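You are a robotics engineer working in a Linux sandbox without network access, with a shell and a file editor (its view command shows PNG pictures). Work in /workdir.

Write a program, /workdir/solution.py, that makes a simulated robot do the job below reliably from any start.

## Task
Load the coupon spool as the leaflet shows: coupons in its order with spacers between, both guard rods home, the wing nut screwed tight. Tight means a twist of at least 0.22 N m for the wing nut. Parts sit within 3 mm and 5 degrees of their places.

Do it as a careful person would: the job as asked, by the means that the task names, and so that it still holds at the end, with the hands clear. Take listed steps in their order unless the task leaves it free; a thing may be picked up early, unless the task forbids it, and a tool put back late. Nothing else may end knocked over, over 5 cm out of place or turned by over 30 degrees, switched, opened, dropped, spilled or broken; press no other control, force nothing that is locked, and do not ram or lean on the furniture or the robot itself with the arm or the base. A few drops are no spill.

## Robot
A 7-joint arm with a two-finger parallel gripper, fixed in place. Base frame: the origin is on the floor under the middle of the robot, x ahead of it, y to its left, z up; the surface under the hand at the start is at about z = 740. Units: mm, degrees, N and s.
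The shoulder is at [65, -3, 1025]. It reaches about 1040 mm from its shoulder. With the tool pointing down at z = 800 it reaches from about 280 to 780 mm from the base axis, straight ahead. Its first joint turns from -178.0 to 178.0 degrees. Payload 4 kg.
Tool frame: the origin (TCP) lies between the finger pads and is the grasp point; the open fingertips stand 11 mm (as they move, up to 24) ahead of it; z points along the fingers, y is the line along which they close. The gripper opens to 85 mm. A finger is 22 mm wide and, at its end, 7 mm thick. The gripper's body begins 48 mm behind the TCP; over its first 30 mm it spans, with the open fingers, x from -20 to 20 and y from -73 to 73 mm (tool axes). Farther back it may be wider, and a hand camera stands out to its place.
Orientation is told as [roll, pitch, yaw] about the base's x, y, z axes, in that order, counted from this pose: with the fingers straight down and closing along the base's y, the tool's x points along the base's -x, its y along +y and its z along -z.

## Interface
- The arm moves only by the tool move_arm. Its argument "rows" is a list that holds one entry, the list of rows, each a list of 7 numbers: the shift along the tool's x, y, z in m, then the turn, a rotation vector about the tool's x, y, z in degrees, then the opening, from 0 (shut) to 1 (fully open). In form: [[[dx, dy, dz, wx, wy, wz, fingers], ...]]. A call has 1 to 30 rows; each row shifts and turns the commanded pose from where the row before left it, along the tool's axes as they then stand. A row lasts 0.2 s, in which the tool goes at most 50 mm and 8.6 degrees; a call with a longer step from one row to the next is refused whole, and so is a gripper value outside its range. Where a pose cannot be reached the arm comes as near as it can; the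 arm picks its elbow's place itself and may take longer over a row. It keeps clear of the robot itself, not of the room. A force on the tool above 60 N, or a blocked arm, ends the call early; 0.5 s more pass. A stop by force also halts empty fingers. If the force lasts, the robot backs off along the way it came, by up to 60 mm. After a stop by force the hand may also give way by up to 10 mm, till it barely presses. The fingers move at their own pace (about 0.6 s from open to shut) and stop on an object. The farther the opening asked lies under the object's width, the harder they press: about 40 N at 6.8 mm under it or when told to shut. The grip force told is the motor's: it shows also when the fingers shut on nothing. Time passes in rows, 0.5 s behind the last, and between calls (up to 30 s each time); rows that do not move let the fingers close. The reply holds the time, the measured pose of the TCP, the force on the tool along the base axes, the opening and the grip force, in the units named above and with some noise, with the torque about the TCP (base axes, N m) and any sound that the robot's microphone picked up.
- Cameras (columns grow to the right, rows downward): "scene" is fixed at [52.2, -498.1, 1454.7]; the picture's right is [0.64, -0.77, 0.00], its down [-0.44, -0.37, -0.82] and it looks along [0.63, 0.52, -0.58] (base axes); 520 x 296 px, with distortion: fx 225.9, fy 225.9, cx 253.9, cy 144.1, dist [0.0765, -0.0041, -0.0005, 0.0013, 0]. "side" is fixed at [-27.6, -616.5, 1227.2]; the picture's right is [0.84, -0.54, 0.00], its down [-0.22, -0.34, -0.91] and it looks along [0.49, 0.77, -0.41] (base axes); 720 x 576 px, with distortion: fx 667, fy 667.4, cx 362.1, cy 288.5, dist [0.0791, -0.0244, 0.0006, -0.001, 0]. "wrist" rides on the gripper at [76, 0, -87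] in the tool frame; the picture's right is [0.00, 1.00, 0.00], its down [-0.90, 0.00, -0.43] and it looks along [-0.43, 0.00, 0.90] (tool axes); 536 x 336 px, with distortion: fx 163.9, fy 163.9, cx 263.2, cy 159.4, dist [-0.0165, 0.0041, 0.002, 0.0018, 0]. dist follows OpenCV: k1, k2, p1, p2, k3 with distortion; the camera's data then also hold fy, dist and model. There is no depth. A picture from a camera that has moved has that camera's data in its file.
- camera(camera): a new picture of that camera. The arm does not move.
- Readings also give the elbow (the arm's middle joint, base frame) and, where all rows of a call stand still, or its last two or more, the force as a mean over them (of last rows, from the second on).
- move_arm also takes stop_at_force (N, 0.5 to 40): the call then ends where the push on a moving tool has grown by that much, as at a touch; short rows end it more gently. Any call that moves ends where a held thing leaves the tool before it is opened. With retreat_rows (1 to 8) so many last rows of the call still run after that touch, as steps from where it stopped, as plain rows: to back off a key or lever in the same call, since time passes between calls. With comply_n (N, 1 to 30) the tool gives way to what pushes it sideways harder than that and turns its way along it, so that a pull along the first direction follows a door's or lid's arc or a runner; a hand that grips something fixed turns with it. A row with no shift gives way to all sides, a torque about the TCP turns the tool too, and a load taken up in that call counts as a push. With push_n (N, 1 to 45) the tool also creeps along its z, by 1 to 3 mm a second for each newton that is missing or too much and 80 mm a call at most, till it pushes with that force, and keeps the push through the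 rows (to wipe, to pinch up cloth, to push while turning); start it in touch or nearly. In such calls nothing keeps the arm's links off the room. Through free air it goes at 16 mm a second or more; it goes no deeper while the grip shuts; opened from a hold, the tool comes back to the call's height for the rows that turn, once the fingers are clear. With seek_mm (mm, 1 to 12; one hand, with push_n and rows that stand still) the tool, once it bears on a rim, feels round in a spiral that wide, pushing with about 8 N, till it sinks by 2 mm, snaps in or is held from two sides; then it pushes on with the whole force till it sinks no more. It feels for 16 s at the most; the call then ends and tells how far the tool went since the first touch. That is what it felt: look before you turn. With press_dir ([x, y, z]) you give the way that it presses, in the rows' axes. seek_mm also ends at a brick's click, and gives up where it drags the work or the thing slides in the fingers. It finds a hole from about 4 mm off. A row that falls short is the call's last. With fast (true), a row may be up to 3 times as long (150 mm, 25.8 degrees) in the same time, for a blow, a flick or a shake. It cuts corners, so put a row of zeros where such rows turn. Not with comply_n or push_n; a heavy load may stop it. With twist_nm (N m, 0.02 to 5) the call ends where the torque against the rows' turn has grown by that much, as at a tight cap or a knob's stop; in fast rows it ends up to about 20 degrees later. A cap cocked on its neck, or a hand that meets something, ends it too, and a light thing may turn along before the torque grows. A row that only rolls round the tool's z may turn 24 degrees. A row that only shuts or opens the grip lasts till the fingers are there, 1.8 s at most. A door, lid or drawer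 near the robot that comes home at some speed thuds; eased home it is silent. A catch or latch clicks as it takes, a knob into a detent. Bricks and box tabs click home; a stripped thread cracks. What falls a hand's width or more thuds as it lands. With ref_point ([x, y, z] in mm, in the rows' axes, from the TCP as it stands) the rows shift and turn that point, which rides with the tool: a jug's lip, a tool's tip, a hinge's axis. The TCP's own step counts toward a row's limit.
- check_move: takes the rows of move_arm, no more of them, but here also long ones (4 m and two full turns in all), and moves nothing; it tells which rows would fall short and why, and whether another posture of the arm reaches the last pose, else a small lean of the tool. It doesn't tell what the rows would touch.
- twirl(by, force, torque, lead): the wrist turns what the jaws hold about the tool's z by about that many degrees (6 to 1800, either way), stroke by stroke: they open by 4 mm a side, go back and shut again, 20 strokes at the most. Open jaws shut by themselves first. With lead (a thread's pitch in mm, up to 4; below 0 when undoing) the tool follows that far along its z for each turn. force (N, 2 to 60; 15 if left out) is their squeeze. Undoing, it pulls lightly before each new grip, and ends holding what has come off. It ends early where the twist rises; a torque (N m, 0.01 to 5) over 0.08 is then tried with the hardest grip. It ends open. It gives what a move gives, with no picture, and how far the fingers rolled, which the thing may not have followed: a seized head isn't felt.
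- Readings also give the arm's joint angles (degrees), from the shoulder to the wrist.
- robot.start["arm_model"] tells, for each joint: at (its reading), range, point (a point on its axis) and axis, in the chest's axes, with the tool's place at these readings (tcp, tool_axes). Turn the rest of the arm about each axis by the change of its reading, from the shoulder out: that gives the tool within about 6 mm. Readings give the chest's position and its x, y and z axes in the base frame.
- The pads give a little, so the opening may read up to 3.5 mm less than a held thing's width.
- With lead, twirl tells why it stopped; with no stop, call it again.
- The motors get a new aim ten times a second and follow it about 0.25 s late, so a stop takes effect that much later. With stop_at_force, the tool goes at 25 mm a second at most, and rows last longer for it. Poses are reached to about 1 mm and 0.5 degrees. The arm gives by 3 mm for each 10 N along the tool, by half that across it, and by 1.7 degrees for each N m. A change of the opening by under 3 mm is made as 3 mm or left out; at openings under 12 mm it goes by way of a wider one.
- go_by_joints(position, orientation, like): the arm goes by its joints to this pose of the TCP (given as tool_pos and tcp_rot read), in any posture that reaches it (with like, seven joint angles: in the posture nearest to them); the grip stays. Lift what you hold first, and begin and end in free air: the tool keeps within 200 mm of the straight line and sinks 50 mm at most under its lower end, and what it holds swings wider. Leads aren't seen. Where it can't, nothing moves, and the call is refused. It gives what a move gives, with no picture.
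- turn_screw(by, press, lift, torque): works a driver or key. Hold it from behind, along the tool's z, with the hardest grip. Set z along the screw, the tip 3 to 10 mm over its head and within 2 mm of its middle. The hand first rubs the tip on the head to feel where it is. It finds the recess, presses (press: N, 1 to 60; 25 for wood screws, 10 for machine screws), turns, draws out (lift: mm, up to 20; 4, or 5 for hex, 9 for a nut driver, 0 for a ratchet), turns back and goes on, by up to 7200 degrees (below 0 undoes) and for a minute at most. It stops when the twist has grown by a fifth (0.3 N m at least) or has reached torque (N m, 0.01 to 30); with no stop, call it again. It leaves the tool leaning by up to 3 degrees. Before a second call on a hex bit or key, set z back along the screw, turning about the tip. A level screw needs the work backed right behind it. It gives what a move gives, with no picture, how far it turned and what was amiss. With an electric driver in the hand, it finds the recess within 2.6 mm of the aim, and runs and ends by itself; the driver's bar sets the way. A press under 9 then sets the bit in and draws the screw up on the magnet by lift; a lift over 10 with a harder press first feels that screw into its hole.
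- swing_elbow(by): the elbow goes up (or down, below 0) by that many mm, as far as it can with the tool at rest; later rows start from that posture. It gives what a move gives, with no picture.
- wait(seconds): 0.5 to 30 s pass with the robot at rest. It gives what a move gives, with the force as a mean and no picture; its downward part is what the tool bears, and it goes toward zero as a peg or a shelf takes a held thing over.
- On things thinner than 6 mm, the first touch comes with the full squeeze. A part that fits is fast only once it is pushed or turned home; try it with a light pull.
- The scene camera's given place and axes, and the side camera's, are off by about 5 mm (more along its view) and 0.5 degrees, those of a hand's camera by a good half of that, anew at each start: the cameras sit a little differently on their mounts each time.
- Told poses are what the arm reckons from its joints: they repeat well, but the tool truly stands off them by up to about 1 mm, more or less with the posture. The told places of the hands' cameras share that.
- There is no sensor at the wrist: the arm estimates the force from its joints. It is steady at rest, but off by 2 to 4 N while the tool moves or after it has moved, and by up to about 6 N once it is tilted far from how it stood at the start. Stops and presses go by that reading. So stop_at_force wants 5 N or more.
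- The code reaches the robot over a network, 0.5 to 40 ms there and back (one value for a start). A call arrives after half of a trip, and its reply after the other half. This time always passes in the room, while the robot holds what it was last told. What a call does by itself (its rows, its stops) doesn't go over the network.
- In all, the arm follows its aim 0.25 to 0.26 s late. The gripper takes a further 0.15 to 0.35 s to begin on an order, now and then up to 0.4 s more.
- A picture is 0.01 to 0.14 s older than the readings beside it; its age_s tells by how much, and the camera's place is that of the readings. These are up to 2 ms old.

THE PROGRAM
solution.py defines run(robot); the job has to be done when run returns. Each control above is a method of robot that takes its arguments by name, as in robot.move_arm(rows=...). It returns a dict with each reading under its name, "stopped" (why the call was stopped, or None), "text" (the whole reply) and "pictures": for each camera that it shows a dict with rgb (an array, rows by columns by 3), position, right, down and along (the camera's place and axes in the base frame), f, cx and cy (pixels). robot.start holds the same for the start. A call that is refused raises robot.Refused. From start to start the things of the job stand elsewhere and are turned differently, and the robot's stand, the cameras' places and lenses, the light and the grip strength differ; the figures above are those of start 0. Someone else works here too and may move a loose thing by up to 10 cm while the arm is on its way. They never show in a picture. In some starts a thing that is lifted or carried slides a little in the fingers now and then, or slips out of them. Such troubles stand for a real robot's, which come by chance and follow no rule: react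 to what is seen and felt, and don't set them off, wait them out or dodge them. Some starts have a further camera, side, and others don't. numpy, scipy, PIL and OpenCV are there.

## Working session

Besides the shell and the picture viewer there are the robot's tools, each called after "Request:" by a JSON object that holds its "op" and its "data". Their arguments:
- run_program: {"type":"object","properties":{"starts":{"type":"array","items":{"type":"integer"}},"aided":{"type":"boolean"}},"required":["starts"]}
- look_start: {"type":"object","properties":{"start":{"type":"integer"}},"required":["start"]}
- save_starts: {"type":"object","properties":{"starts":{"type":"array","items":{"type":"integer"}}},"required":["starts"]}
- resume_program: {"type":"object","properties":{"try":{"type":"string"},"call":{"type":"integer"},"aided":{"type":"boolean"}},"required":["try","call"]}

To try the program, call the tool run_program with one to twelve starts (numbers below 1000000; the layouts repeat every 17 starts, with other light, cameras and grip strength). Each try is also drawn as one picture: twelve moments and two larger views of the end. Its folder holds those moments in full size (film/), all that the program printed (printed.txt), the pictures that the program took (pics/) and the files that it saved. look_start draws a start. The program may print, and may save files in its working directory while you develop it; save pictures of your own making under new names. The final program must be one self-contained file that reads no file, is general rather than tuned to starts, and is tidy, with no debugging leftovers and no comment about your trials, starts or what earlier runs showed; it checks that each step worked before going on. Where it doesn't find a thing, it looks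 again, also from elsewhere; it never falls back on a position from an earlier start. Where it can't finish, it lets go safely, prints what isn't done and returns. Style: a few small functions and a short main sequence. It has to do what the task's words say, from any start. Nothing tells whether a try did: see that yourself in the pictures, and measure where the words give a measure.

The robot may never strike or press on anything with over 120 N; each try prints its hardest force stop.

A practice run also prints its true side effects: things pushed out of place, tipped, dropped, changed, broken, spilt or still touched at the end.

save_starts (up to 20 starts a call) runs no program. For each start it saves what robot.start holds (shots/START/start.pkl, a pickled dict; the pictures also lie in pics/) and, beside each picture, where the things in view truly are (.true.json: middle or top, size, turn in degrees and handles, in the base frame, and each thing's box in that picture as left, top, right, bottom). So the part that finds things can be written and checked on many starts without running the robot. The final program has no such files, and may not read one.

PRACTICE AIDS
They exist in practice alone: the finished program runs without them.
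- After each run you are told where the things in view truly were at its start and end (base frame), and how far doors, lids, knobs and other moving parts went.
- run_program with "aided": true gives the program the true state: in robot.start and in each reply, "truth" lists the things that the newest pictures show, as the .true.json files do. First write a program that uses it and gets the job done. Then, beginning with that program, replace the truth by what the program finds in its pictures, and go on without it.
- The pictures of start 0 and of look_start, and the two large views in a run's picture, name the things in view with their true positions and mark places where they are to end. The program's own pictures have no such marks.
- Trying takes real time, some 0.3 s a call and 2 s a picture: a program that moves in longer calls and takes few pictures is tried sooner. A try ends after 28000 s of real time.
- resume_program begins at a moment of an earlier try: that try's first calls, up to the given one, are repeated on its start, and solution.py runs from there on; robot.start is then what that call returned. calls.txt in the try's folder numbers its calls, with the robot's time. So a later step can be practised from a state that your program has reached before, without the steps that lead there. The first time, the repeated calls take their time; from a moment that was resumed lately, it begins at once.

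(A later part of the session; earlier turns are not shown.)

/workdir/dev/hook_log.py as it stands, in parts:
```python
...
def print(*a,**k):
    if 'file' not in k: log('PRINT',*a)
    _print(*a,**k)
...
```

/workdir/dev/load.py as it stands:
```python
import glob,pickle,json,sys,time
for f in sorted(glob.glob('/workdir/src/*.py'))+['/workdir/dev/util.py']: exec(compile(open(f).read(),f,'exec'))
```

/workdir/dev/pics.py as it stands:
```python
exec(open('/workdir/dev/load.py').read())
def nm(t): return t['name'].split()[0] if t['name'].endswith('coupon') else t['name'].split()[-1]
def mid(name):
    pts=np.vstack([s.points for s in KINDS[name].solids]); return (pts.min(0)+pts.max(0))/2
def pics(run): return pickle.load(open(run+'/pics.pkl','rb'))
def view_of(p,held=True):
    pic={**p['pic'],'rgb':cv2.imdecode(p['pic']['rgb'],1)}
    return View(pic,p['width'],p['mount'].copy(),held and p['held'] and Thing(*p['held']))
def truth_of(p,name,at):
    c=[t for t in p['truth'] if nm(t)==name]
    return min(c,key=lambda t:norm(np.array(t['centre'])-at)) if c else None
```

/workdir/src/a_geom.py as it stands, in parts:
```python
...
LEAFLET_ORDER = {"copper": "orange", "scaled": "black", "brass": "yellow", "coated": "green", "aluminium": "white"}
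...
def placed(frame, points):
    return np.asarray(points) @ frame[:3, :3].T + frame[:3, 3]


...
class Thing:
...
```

View /workdir/tmp/a.png

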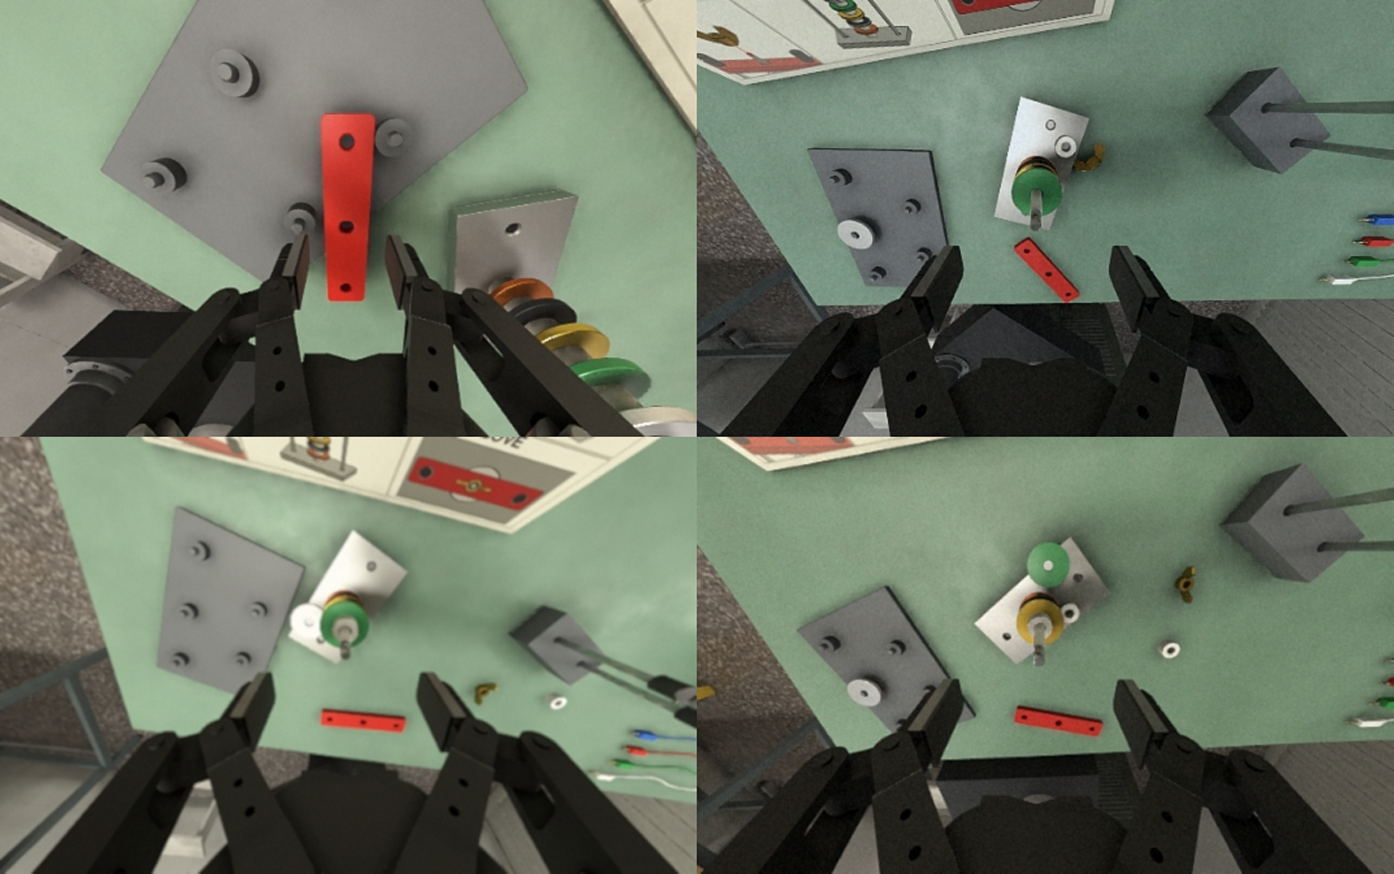

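```bash
cd /workdir && grep found runs/030_start61/log.txt | sed 's/board.*leaflet\[[^]]*\]//' | cut -c1-330 | sed -n '3p;9p;10p'; grep found runs/030_start62/log.txt | sed 's/board.*leaflet\[[^]]*\]//' | cut -c1-330 | sed -n '2,4p'; grep -B4 'out of reach$' runs/030_start62/log.txt | cut -c1-200 | head -8; python3 - <<'EOF'
import glob,json,numpy as np
exec(open('dev/pics.py').read())
seen=set()
for run in sorted(glob.glob('runs/028_*')+glob.glob('runs/030_*')+glob.glob('runs/023_*')):
    P=pics(run); p=[p for p in P if p['things'] and any(n=='copper' for n,_ in p['things'])][0]
    T=[Thing(*t) for t in p['things']]; b=[t for t in T if t.name=='board'][0]
    print(run[-2:],[placed(inv(b.pose),t.at)[:2].round().astype(int).tolist() for t in T if t.name in LEAFLET_ORDER])
EOF
```

```text
[67] found base[418, 343, 740]  spacer[382, 118, 740] spacer[498, 220, 740] brass[106, 416, 762] spacer[517, 178, 740] coated[257, 437, 762] spacer[452, 116, 740] aluminium[168, 472, 762] spacer[419, 74, 740] bar[302, 205, 740] nut[480, 275, 740] scaled[230, 529, 762] rod[645, 221, 874] rod[653, 162, 874] MISSING
[333] found base[418, 343, 740]  coated[414, 501, 740] spacer[498, 220, 740] aluminium[168, 472, 762] bar[302, 205, 740] nut[479, 275, 740] rod[645, 220, 874] rod[653, 162, 874] MISSING
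[392] found base[418, 343, 740]  spacer[157, 473, 760]L aluminium[168, 472, 762] bar[302, 205, 740] nut[473, 291, 749]L rod[645, 220, 874] rod[653, 162, 874] MISSING
[30] found base[384, 366, 740]  copper[211, 425, 762] spacer[385, 111, 740] spacer[444, 118, 740] brass[120, 455, 762] spacer[354, 140, 740] coated[269, 485, 762] spacer[403, 195, 740] aluminium[178, 515, 762] spacer[494, 91, 740] bar[291, 286, 740] nut[486, 290, 740] scaled[237, 575, 762] rod[550, 173, 874] rod[596, 135, 874] 
[62] found base[385, 365, 740]  spacer[354, 140, 740] spacer[444, 118, 740] brass[120, 455, 762] spacer[404, 195, 740] coated[270, 485, 762] spacer[494, 91, 740] aluminium[179, 515, 762] spacer[385, 112, 740] bar[291, 286, 740] nut[486, 290, 740] scaled[237, 576, 762] rod[549, 173, 874] rod[596, 135, 874] MISSING
[67] PRINT Trouble with the copper: the copper was not found
[464] PRINT DROP aluminium at [196. 510. 947.] from base [-189.  145.]
[464] PRINT Trouble with the aluminium: staged
[464] > survey 1
[465]     mv 19  [144.0, 716.8, 992.9] [-0.1, 8.6, -127.7] F [1.6, 0.2, 0.1] T 0.08 w 85.2 0.1 j [86, 67, 15, 2, -10, 104, -31] t 768.2 
[465] PRINT Trouble with the aluminium: the arm was stopped: out of reach
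42 [[-42, -43], [-84, 43], [42, -43], [0, 43], [84, 43]]
43 [[-42, -43], [-84, 43], [42, -43], [0, 43], [84, 43]]
48 [[-42, -42], [-84, 44], [42, -42], [0, 44], [84, 44]]
49 [[-41, -43], [-84, 43], [43, -43], [1, 43], [85, 44]]
51 [[-42, -44], [-84, 42], [42, -44], [0, 42], [84, 42]]
52 [[-41, -43], [-83, 43], [43, -43], [1, 43], [84, 43]]
53 [[-42, -44], [-84, 42], [42, -44], [0, 42], [84, 42]]
54 [[-42, -43], [-84, 43], [42, -43], [0, 43], [84, 43]]
55 [[-41, -43], [-83, 43], [43, -43], [1, 43], [84, 44]]
56 [[-42, -42], [-84, 44], [42, -43], [0, 44], [83, 43]]
57 [[-41, -43], [-84, 43], [43, -43], [0, 43], [84, 43]]
58 [[-42, -42], [-83, 44], [42, -43], [1, 43], [86, 44]]
61 [[-42, -43], [-84, 43], [42, -44], [0, 43], [84, 43]]
62 [[-42, -42], [-84, 44], [41, -42], [0, 44], [84, 44]]
63 [[-41, -42], [-83, 43], [43, -42], [1, 44], [85, 44]]
64 [[-42, -44], [-84, 43], [42, -43], [0, 43], [84, 43]]
```

```bash
cd /workdir && wc -l src/*.py && cat src/a_geom.py src/b_view.py
```

```text
  237 src/a_geom.py
  166 src/b_view.py
  133 src/c_arm.py
  106 src/d_map.py
  195 src/e_plan.py
  394 src/f_steps.py
 1231 total
"""Loads the coupon spool as its leaflet shows, guided by the wrist camera.

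Every part has a simple solid model. Parts are found in a top-down map of the
bench and then measured by fitting the model's edges to close pictures, on the
bench as well as in the hand. Units: mm, degrees, N. Poses are 4 x 4 matrices.
"""
from collections import namedtuple
from dataclasses import dataclass
from functools import lru_cache
from itertools import product

import cv2
import numpy as np
from numpy.linalg import inv, norm
from scipy.spatial import ConvexHull
from scipy.spatial.transform import Rotation

# The coupons with their colours, from the bottom up as the leaflet shows them.
LEAFLET_ORDER = {"copper": "orange", "scaled": "black", "brass": "yellow", "coated": "green", "aluminium": "white"}
STEPS = [name for coupon in LEAFLET_ORDER for name in (coupon, "spacer")] + ["bar", "rod", "rod", "nut"]

FIXTURES = ["base", "board", "holder", "leaflet"]

BENCH = 740.0
PLATE, COLLAR, POST = 16.0, 30.5, 155.0     # heights on the spool base
ROD_HOLE, SHAFT = 60.0, 130.0               # from the post to a guard rod; the length under its head
PEG, HOLDER_SLOT = 22.0, (30.0, 0, 134.0)   # where coupons and rods are kept
SHOULDER = np.array([60.0, 0.0, 1025.0])
UPPER_ARM, FOREARM, WRIST = 420.8, 314.4, 310.0     # from the shoulder to elbow, wrist joint and TCP
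REACH = (262.0, 715.0)                      # usable span from shoulder to wrist
MAX_SPIN = 160.0                            # hand's heading against the arm's
CLEAR = POST + 30                           # over the bench, where hand and load pass everything
LIFT = 45.0                                 # straight up, till a part is free of its peg or holder
NUT_START, PITCH = 143.0, 1.25               # where the nut rests on the thread; how far a turn takes it
BAR_LEAD = 2.5                              # by how much the nut drags the top bar round as it tightens
TIGHT = 0.6                                 # N m; the task's 0.22, and a margin for the rough reading
RIGHTING = 60.0                             # the hand's lean as it stands a lying part up
UP = np.array([0.0, 0.0, 1.0])


class Trouble(Exception):
    """A step went wrong, but may be tried again."""


# ---------------------------------------------------------------- geometry

def pose(at=(0, 0, 0), turn=(0, 0, 0)):
    """The pose with this origin and rotation vector."""
    result = np.eye(4)
    result[:3, :3] = Rotation.from_rotvec(turn, degrees=True).as_matrix()
    result[:3, 3] = at
    return result


def numbers(frame):
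    """Origin and rotation vector of a pose, as six numbers."""
    return np.r_[frame[:3, 3], Rotation.from_matrix(frame[:3, :3]).as_rotvec(degrees=True)]


def placed(frame, points):
    return np.asarray(points) @ frame[:3, :3].T + frame[:3, 3]


def around(span, step):
    return np.arange(-span, span + step / 2, step)


def raised(frame, height):
    return pose(height * UP) @ frame


def nudged(frame, change):
    """The pose shifted along, and turned in place about, the room's axes by six numbers."""
    return pose(frame[:3, 3] + change[:3], change[3:]) @ pose(-frame[:3, 3]) @ frame


def every_turn(frame, step):
    return [frame @ pose(turn=turn * UP) for turn in range(0, 180, step)]


def bearing(vector):
    return np.degrees(np.arctan2(vector[1], vector[0]))


def wrap(angle, period=360):
    return (angle + period / 2) % period - period / 2


def hand_pose(at, heading, lean=0.0):
    """Fingers down, camera towards heading; a lean swings the fingers that way."""
    return pose(at, heading * UP) @ pose(turn=(0, -lean, 0)) @ pose(turn=(180, 0, 0))


def heading_of(tool):
    return bearing(tool[:3, 1]) + 90


class Solid:
    """A convex body whose edges are sampled in short pieces."""

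    def __init__(self, corners, piece=2.0, hollow=False):
        hull, self.hollow = ConvexHull(corners), hollow
        self.faces = hull.equations
        self.planes = np.unique(hull.equations.round(5), axis=0)
        pieces = []
        for i, k in product(range(len(hull.simplices)), range(3)):
            j = hull.neighbors[i, k]
            bend = self.faces[i, :3] @ self.faces[j, :3]
            if j > i and bend < 0.9999:
                a, b = hull.points[np.delete(hull.simplices[i], k)]
                n = int(np.ceil(norm(b - a) / piece))
                pieces += [(a + (b - a) * (m + 0.5) / n, (b - a) / n, (i, j), bend < 0.8) for m in range(n)]
        self.points, self.steps, self.sides, self.sharp = map(np.array, zip(*pieces))

    def edges(self, eye):
        """Middles and lengthwise steps of the edges that face eye, and which of them are mere creases."""
        front = (self.faces @ np.r_[eye, 1] > 0)[self.sides]
        shown = (front[:, 0] != front[:, 1]) | (front[:, 0] & self.sharp)
        return self.points[shown], self.steps[shown], front[shown].all(1) != self.hollow

    def hides(self, points, eye, margin):
        """Which of the points lie behind this body, grown by margin."""
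        a = points @ self.planes[:, :3].T + self.planes[:, 3] - margin
        b = self.planes @ np.r_[eye, 1] - margin
        cut = a / np.where(np.abs(a - b) < 1e-9, 1e-9, a - b)
        return np.where(a > b, cut, 0).max(1).clip(0) < np.where(a <= b, cut, 1).min(1).clip(None, 1)

    def gap(self, points):
        """A lower bound of the distance to the nearest of the points."""
        return (points @ self.planes[:, :3].T + self.planes[:, 3]).max(1).min()


def block(xs, ys, zs, piece=2.0):
    return Solid(list(product(xs, ys, zs)), piece)


def cylinder(radius, low, high, x=0.0, **options):
    angles = np.radians(np.arange(0, 360, 10))
    return Solid([(x + radius * np.cos(a), radius * np.sin(a), z) for a in angles for z in (low, high)], **options)


def hole(radius, face, x=0.0):
    """A hole's rim in the face at this height: a plug that barely stands out."""
    return cylinder(radius, face - 2, face + 0.02, x, hollow=True)


def fingertips(width):
    """How far the fingertips stand ahead of the TCP at this opening."""
    return 57.15 * np.sqrt(1 - (width / 114.3 - 0.1) ** 2) - 32.9


@lru_cache(maxsize=None)
def hand_solids(width):
    """Fingers and palm, then gripper body, wrist and the two camera housings."""
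    tip, half, solids = fingertips(width), width / 2, []
    for side in (-1, 1):
        def level(x, inner, outer, z):
            return list(product((-x, x), (side * inner, side * outer), (z,)))
        solids += [Solid(level(11, half, half + 7, tip) + level(11, half, half + 7, tip - 38), 5),
                   Solid(level(8, half + 6, half + 11, tip - 11) + level(14, half + 6, half + 24, tip - 40), 5),
                   Solid(level(20, half + 1, half + 31, tip - 37) + level(20, 8, 73, -90), 8)]
    return solids + [block((-20, 20), (-40, 40), (-80, -48), 8), cylinder(40, -145, -78, piece=30),
                     cylinder(49, -360, -145, piece=40), block((-60, 102), (-20, 20), (-122, -72), 8),
                     block((0, 90), (-48, 48), (-175, -138), 12)]


@dataclass(eq=False)
class Kind:
    """A kind of thing in its own axes; z runs along its hole or shaft."""
    solids: list
    colour: str
    size: tuple             # its outline from above: length and width, or a diameter
    holds: tuple = ()       # each: width, height of the pads, depth of the fingertips, ways to close
    thick: float = 0.0      # what it adds to the stack
    round: bool = False
    lying: tuple = ()       # if it can lie on its side: on what radius, and the height of its middle


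ANY_WAY, ACROSS, ALONG = range(0, 360, 15), (90, 270), (0, 180)
WING = [(7, 1), (11, 2.5), (22, 12.3), (21.3, 22), (14.5, 22.6), (7, 9)]
KINDS = {
    name: Kind([cylinder(24.75, 0, 5), hole(5.8, 5)], colour, (48,), [(48, 2.5, 8, ANY_WAY)], 5, True)
    for name, colour in LEAFLET_ORDER.items()
} | {
    "spacer": Kind([cylinder(11.8, 0, 14), hole(5.7, 14)], "white", (23,), [(23, 7, 5.5, ANY_WAY)], 14, True, (11.5, 7)),
    "bar": Kind([block((-75.5, 75.5), (-16, 16), (0, 10)), hole(5.7, 10), hole(4.7, 10, ROD_HOLE),
                 hole(4.7, 10, -ROD_HOLE)], "red", (152, 32), [(32, 5, 3.5, ACROSS)], 10),
    "rod": Kind([cylinder(7.9, 0, 16), cylinder(3.9, -SHAFT, 0.5, piece=4)], "black", (17,),
                [(16, 9, 7, ANY_WAY)], 0, True, (8, 8)),
    "nut": Kind([cylinder(8.7, 0, 11.7), hole(4.5, 11.7)]
                + [Solid([(s * x, y, z) for x, z in WING for y in (-2.1, 2.1)]) for s in (-1, 1)], "yellow", (20,),
                [(18, 6, 3, ACROSS), (44, 17.5, 8, ALONG)], 0, False, (9, 9)),
    "base": Kind([block((-80, 80), (-42, 42), (PLATE - 0.3, PLATE), 3), cylinder(11.5, 15, COLLAR),
                  cylinder(4.8, 29, 132, piece=4), cylinder(3.9, 131, POST - 1.5),
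                  hole(5.7, PLATE, ROD_HOLE), hole(5.7, PLATE, -ROD_HOLE)], "any", (160, 84)),
    "holder": Kind([block((-55, 55), (-28, 28), (0, 40), 3)], "any", (114, 60)),
    "board": Kind([block((-120, 120), (-80, 80), (0, 8), 4)], "any", (240, 160)),
    "leaflet": Kind([Solid([(x, y, z) for x in (-210, 210) for y, z in ((-8, 0), (186, 0), (119, 265))], 4)],
                    "bulky", (420, 20)),
}


@dataclass(eq=False)
class Thing:
    name: str
    pose: np.ndarray

    @property
    def kind(self):
        return KINDS[self.name]

    @property
    def at(self):
        return self.pose[:3, 3]

    @property
    def upright(self):
        return self.pose[2, 2] > 0.7


def points_of(solids, frame):
    return placed(frame, np.vstack([s.points for s in solids]))


def gap_between(solids, frame, thing):
    """The clearance between a thing and these solids, which stand at frame."""
    between = inv(thing.pose) @ frame
    mine, its = points_of(solids, between), points_of(thing.kind.solids, inv(between))[::3]
    return min([s.gap(mine) for s in thing.kind.solids] + [s.gap(its) for s in solids])


def floor_under(point, things):
    """The height of the bench, or of the board or base where the point lies over one."""
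    plates = [t for t in things if t.name in ("board", "base")
              if (np.abs(placed(inv(t.pose), point)[:2]) < np.divide(t.kind.size, 2)).all()]
    return BENCH + max([t.kind.solids[0].points[:, 2].max() for t in plates], default=0)


# ---------------------------------------------------------------- measuring in pictures

CAMERA_ON_TOOL = pose((76.3, 0, -87.3)) @ pose(turn=(0, -25.48, 0)) @ pose(turn=(0, 0, 90))
MOUNT_DOUBT = np.array([3, 3, 3, 0.3, 0.3, 0.3])
ON_BENCH = np.array([8, 8, 0.01, 0.01, 0.01, 8])     # doubts about a pose, as six numbers


class View:
    """A wrist picture. mount, shared by all views, corrects the camera's told pose."""

    def __init__(self, picture, width, mount, held=None):
        self.rgb = picture["rgb"].astype(np.float32)
        self.width, self.mount = int(round(width)), mount
        self.told = pose(picture["position"])
        self.told[:3, :3] = Rotation.from_matrix(
            np.column_stack([picture[k] for k in ("right", "down", "along")])).as_matrix()
        self.tool = self.told @ inv(CAMERA_ON_TOOL)
        self.load = [Thing(held.name, self.tool @ held.pose)] if held else []
        self.focal = np.array([picture["f"], picture.get("fy", picture["f"])])
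        self.centre = np.array([picture["cx"], picture["cy"]])
        self.distortion = picture.get("dist", np.zeros(5))
        light = cv2.GaussianBlur((self.rgb / 255) ** 2, (0, 0), 0.6)      # edges are true in linear light
        gain = 16 / np.sqrt(cv2.GaussianBlur(light.mean(2), (0, 0), 4)[..., None] + 0.01)
        self.slopes = [cv2.Sobel(light, cv2.CV_32F, *order) * gain for order in ((1, 0), (0, 1))]

    @property
    def camera(self):
        return self.told @ pose(self.mount[:3], self.mount[3:])

    def pixels(self, points, camera=None):
        seen = placed(inv(self.camera if camera is None else camera), points)
        x, y = np.moveaxis((seen[..., :2] / seen[..., 2:].clip(1)).clip(-3, 3), -1, 0)
        k1, k2, p1, p2, k3 = self.distortion
        r2 = x * x + y * y
        radial = 1 + r2 * (k1 + r2 * (k2 + r2 * k3))
        return self.centre + self.focal * np.stack([x * radial + 2 * p1 * x * y + p2 * (r2 + 2 * x * x),
                                                    y * radial + 2 * p2 * x * y + p1 * (r2 + 2 * y * y)], -1)

    def outline(self, thing, others):
        """The thing's visible edge points (own axes), their normals and weights (pixels of outline)."""
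        eye = self.camera[:3, 3]
        own_eye = placed(inv(thing.pose), eye)
        points, steps, crease = map(np.concatenate, zip(*(s.edges(own_eye) for s in thing.kind.solids)))
        world = placed(thing.pose, points)
        pixels = self.pixels(world)
        shown = (pixels > 4).all(1) & (pixels < np.array(self.rgb.shape[1::-1]) - 5).all(1)
        screens = [(thing.kind.solids, thing.pose, -0.1), (hand_solids(self.width)[:7], self.tool, 1.0)]
        screens += [(o.kind.solids, o.pose, 0.5) for o in others + self.load
                    if o is not thing and norm((o.at - thing.at)[:2]) < 220]
        for solids, frame, margin in screens:
            for solid in solids:
                shown[shown] = ~solid.hides(placed(inv(frame), world[shown]), placed(inv(frame), eye), margin)
        along = self.pixels(placed(thing.pose, points + steps))[shown] - pixels[shown]
        length = norm(along, axis=1) + 1e-9
        faint = np.where(crease[shown], 0.05 if thing.kind.colour == "black" else 0.4, 1)
        return points[shown], along[:, ::-1] * [-1, 1] / length[:, None], length * faint

    def contrast(self, pixels, normals):
        """The change of colour per pixel across the edges; one row for each normal."""
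        dx, dy = (cv2.remap(s, pixels.astype(np.float32), None, cv2.INTER_CUBIC) for s in self.slopes)
        return norm(dx * normals[:, None, :1] + dy * normals[:, None, 1:], axis=2)

    def nearest_edges(self, pixels, normals, span):
        """How far along each normal the picture's edge lies, and how clear it is (0 to 1)."""
        shifts = np.arange(-span - 0.5, span + 0.6, 0.5)
        profile = self.contrast(pixels[:, None] + shifts[:, None] * normals[:, None], normals)
        inner = profile[:, 1:-1]
        peak = (inner >= profile[:, :-2]) & (inner > profile[:, 2:])
        best = np.argmax(peak * np.sqrt(inner) * np.exp(-1.4 * (shifts[1:-1] / span) ** 2), 1)
        rows = np.arange(len(best))
        a, b, c = (profile[rows, best + k] for k in range(3))
        shift = shifts[best + 1] + 0.25 * ((a - c) / np.minimum(a - 2 * b + c, -1e-6)).clip(-1, 1)
        return shift, peak[rows, best] * ((b - 3) / 12).clip(0, 1)


def edge_equations(thing, view, others, span):
    """Weighted equations that move the thing (6 unknowns) and the camera (6) onto the edges."""
    points, normals, length = view.outline(thing, others)
    if len(points) < 5:
        return np.zeros((0, 12)), np.zeros(0)
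    world, camera = placed(thing.pose, points), view.camera
    pixels = view.pixels(world)
    shift, clear = view.nearest_edges(pixels, normals, span)
    nudges = 0.05 * np.eye(6)
    moved = ([view.pixels(placed(nudged(thing.pose, d), points), camera) for d in nudges]
             + [view.pixels(world, camera @ pose(d[:3], d[3:])) for d in nudges])
    slopes = ((np.array(moved) - pixels) * normals).sum(2).T / 0.05
    weight = np.sqrt(clear * length / (1 + (3 * shift / span) ** 2))
    return slopes * weight[:, None], shift * weight


def fit(things, views, others, doubt=ON_BENCH, spans=(4, 3, 2, 1.5, 1.5), calibrate=False):
    """Moves the things, and with calibrate the camera's mount, till their edges match."""
    gone, mount = np.zeros((len(things), 6)), views[0].mount
    stiff = np.r_[np.tile(1 / doubt, len(things)), 1 / MOUNT_DOUBT if calibrate else np.full(6, 1e4)]
    for span in spans:
        left, right = [np.diag(stiff)], [-stiff * np.r_[gone.ravel(), mount * calibrate]]
        for (i, thing), view in product(enumerate(things), views):
            slopes, shift = edge_equations(thing, view, others, span)
            rows = np.zeros((len(shift), len(stiff)))
            rows[:, 6 * i:6 * i + 6], rows[:, -6:] = slopes[:, :6], slopes[:, 6:]
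            left.append(rows)
            right.append(shift)
        step = np.linalg.lstsq(np.vstack(left), np.concatenate(right), rcond=None)[0].reshape(-1, 6)
        for thing, change in zip(things, step):
            thing.pose = nudged(thing.pose, change)
        gone += step[:-1]
        mount += step[-1] * calibrate


def quality(thing, views, others):
    """The share of the thing's visible edges that the pictures bear out."""
    found = total = 0.0
    for view in views:
        points, normals, length = view.outline(thing, others)
        if len(points) >= 5:
            shift, clear = view.nearest_edges(view.pixels(placed(thing.pose, points)), normals, 1.5)
            found += (length * np.sqrt(clear) * (np.abs(shift) < 0.8)).sum()
            total += length.sum()
    return found / max(total, 25)


def search(thing, views, others, heading=0.0, **ranges):
    """Moves the thing to the best of a grid of shifts (x, y, z) and turns (rx, ry, rz), x towards heading.

    Returns how much the pictures speak for it there.
    """
    grid = np.array(list(product(*(ranges.get(k, [0.0]) for k in ("x", "y", "z", "rx", "ry", "rz")))))
    grid = placed(pose(turn=heading * UP), grid.reshape(-1, 2, 3)).reshape(-1, 6)
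    turns = Rotation.from_rotvec(grid[:, 3:], degrees=True).as_matrix()
    score = -1e-3 * norm(grid, axis=1)
    for view in views:
        points, normals, length = view.outline(thing, others)
        if len(points) >= 5:
            moved = np.einsum("kij,nj->nki", turns, points @ thing.pose[:3, :3].T) + grid[:, :3] + thing.at
            score += length @ (np.sqrt(view.contrast(view.pixels(moved), normals).clip(2, 30)) - 2.8)
    thing.pose = nudged(thing.pose, grid[np.argmax(score)])
    return score.max()


def locate(thing, views, others, reach, guesses=(), swing=None):
    """Measures a resting thing within reach (and swing) of its pose, or of the best guess. Returns the quality."""
    others, trials = [t for t in others if t is not thing], [Thing(thing.name, g) for g in guesses or [thing.pose]]
    shifts = around(reach, reach / 5)
    turns = around(swing or reach, 2) if len(trials) == 1 or thing.name == "rod" else [0]
    best = max(trials, key=lambda t: search(t, views, others, x=shifts, y=shifts,
                                            rz=[0] if t.kind.round and t.upright else turns))
    search(best, views, others, x=around(1.2, 0.6), y=around(1.2, 0.6), rz=[0] if best.kind.round else around(1, 0.5))
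    tilt = 0 if best.upright else 3
    fit([best], views, others, ON_BENCH + [0, 0, 0, tilt, tilt, 0], (2, 2, 1.5, 1.5))
    thing.pose = best.pose
    return quality(best, views, others)


def resting_poses(thing, others):
    """The ways in which a thing may stand or lie about where it is."""
    kind = thing.kind
    floor = floor_under(thing.at, others) if kind.holds else BENCH
    if not kind.lying:
        floors = [floor] + [BENCH + PEG] * (thing.name in LEAFLET_ORDER)
        return [pose((*thing.at[:2], z), bearing(thing.pose[:3, 0]) * UP) for z in floors]
    radius, middle = kind.lying
    spot = np.r_[placed(thing.pose, middle * UP)[:2], floor]
    return ([] if thing.name == "rod" else every_turn(pose(spot), 180 if kind.round else 15)) + [
        pose(spot + radius * UP, turn * UP) @ pose(turn=(90, 0, 0)) @ pose(-middle * UP) for turn in ANY_WAY]
```

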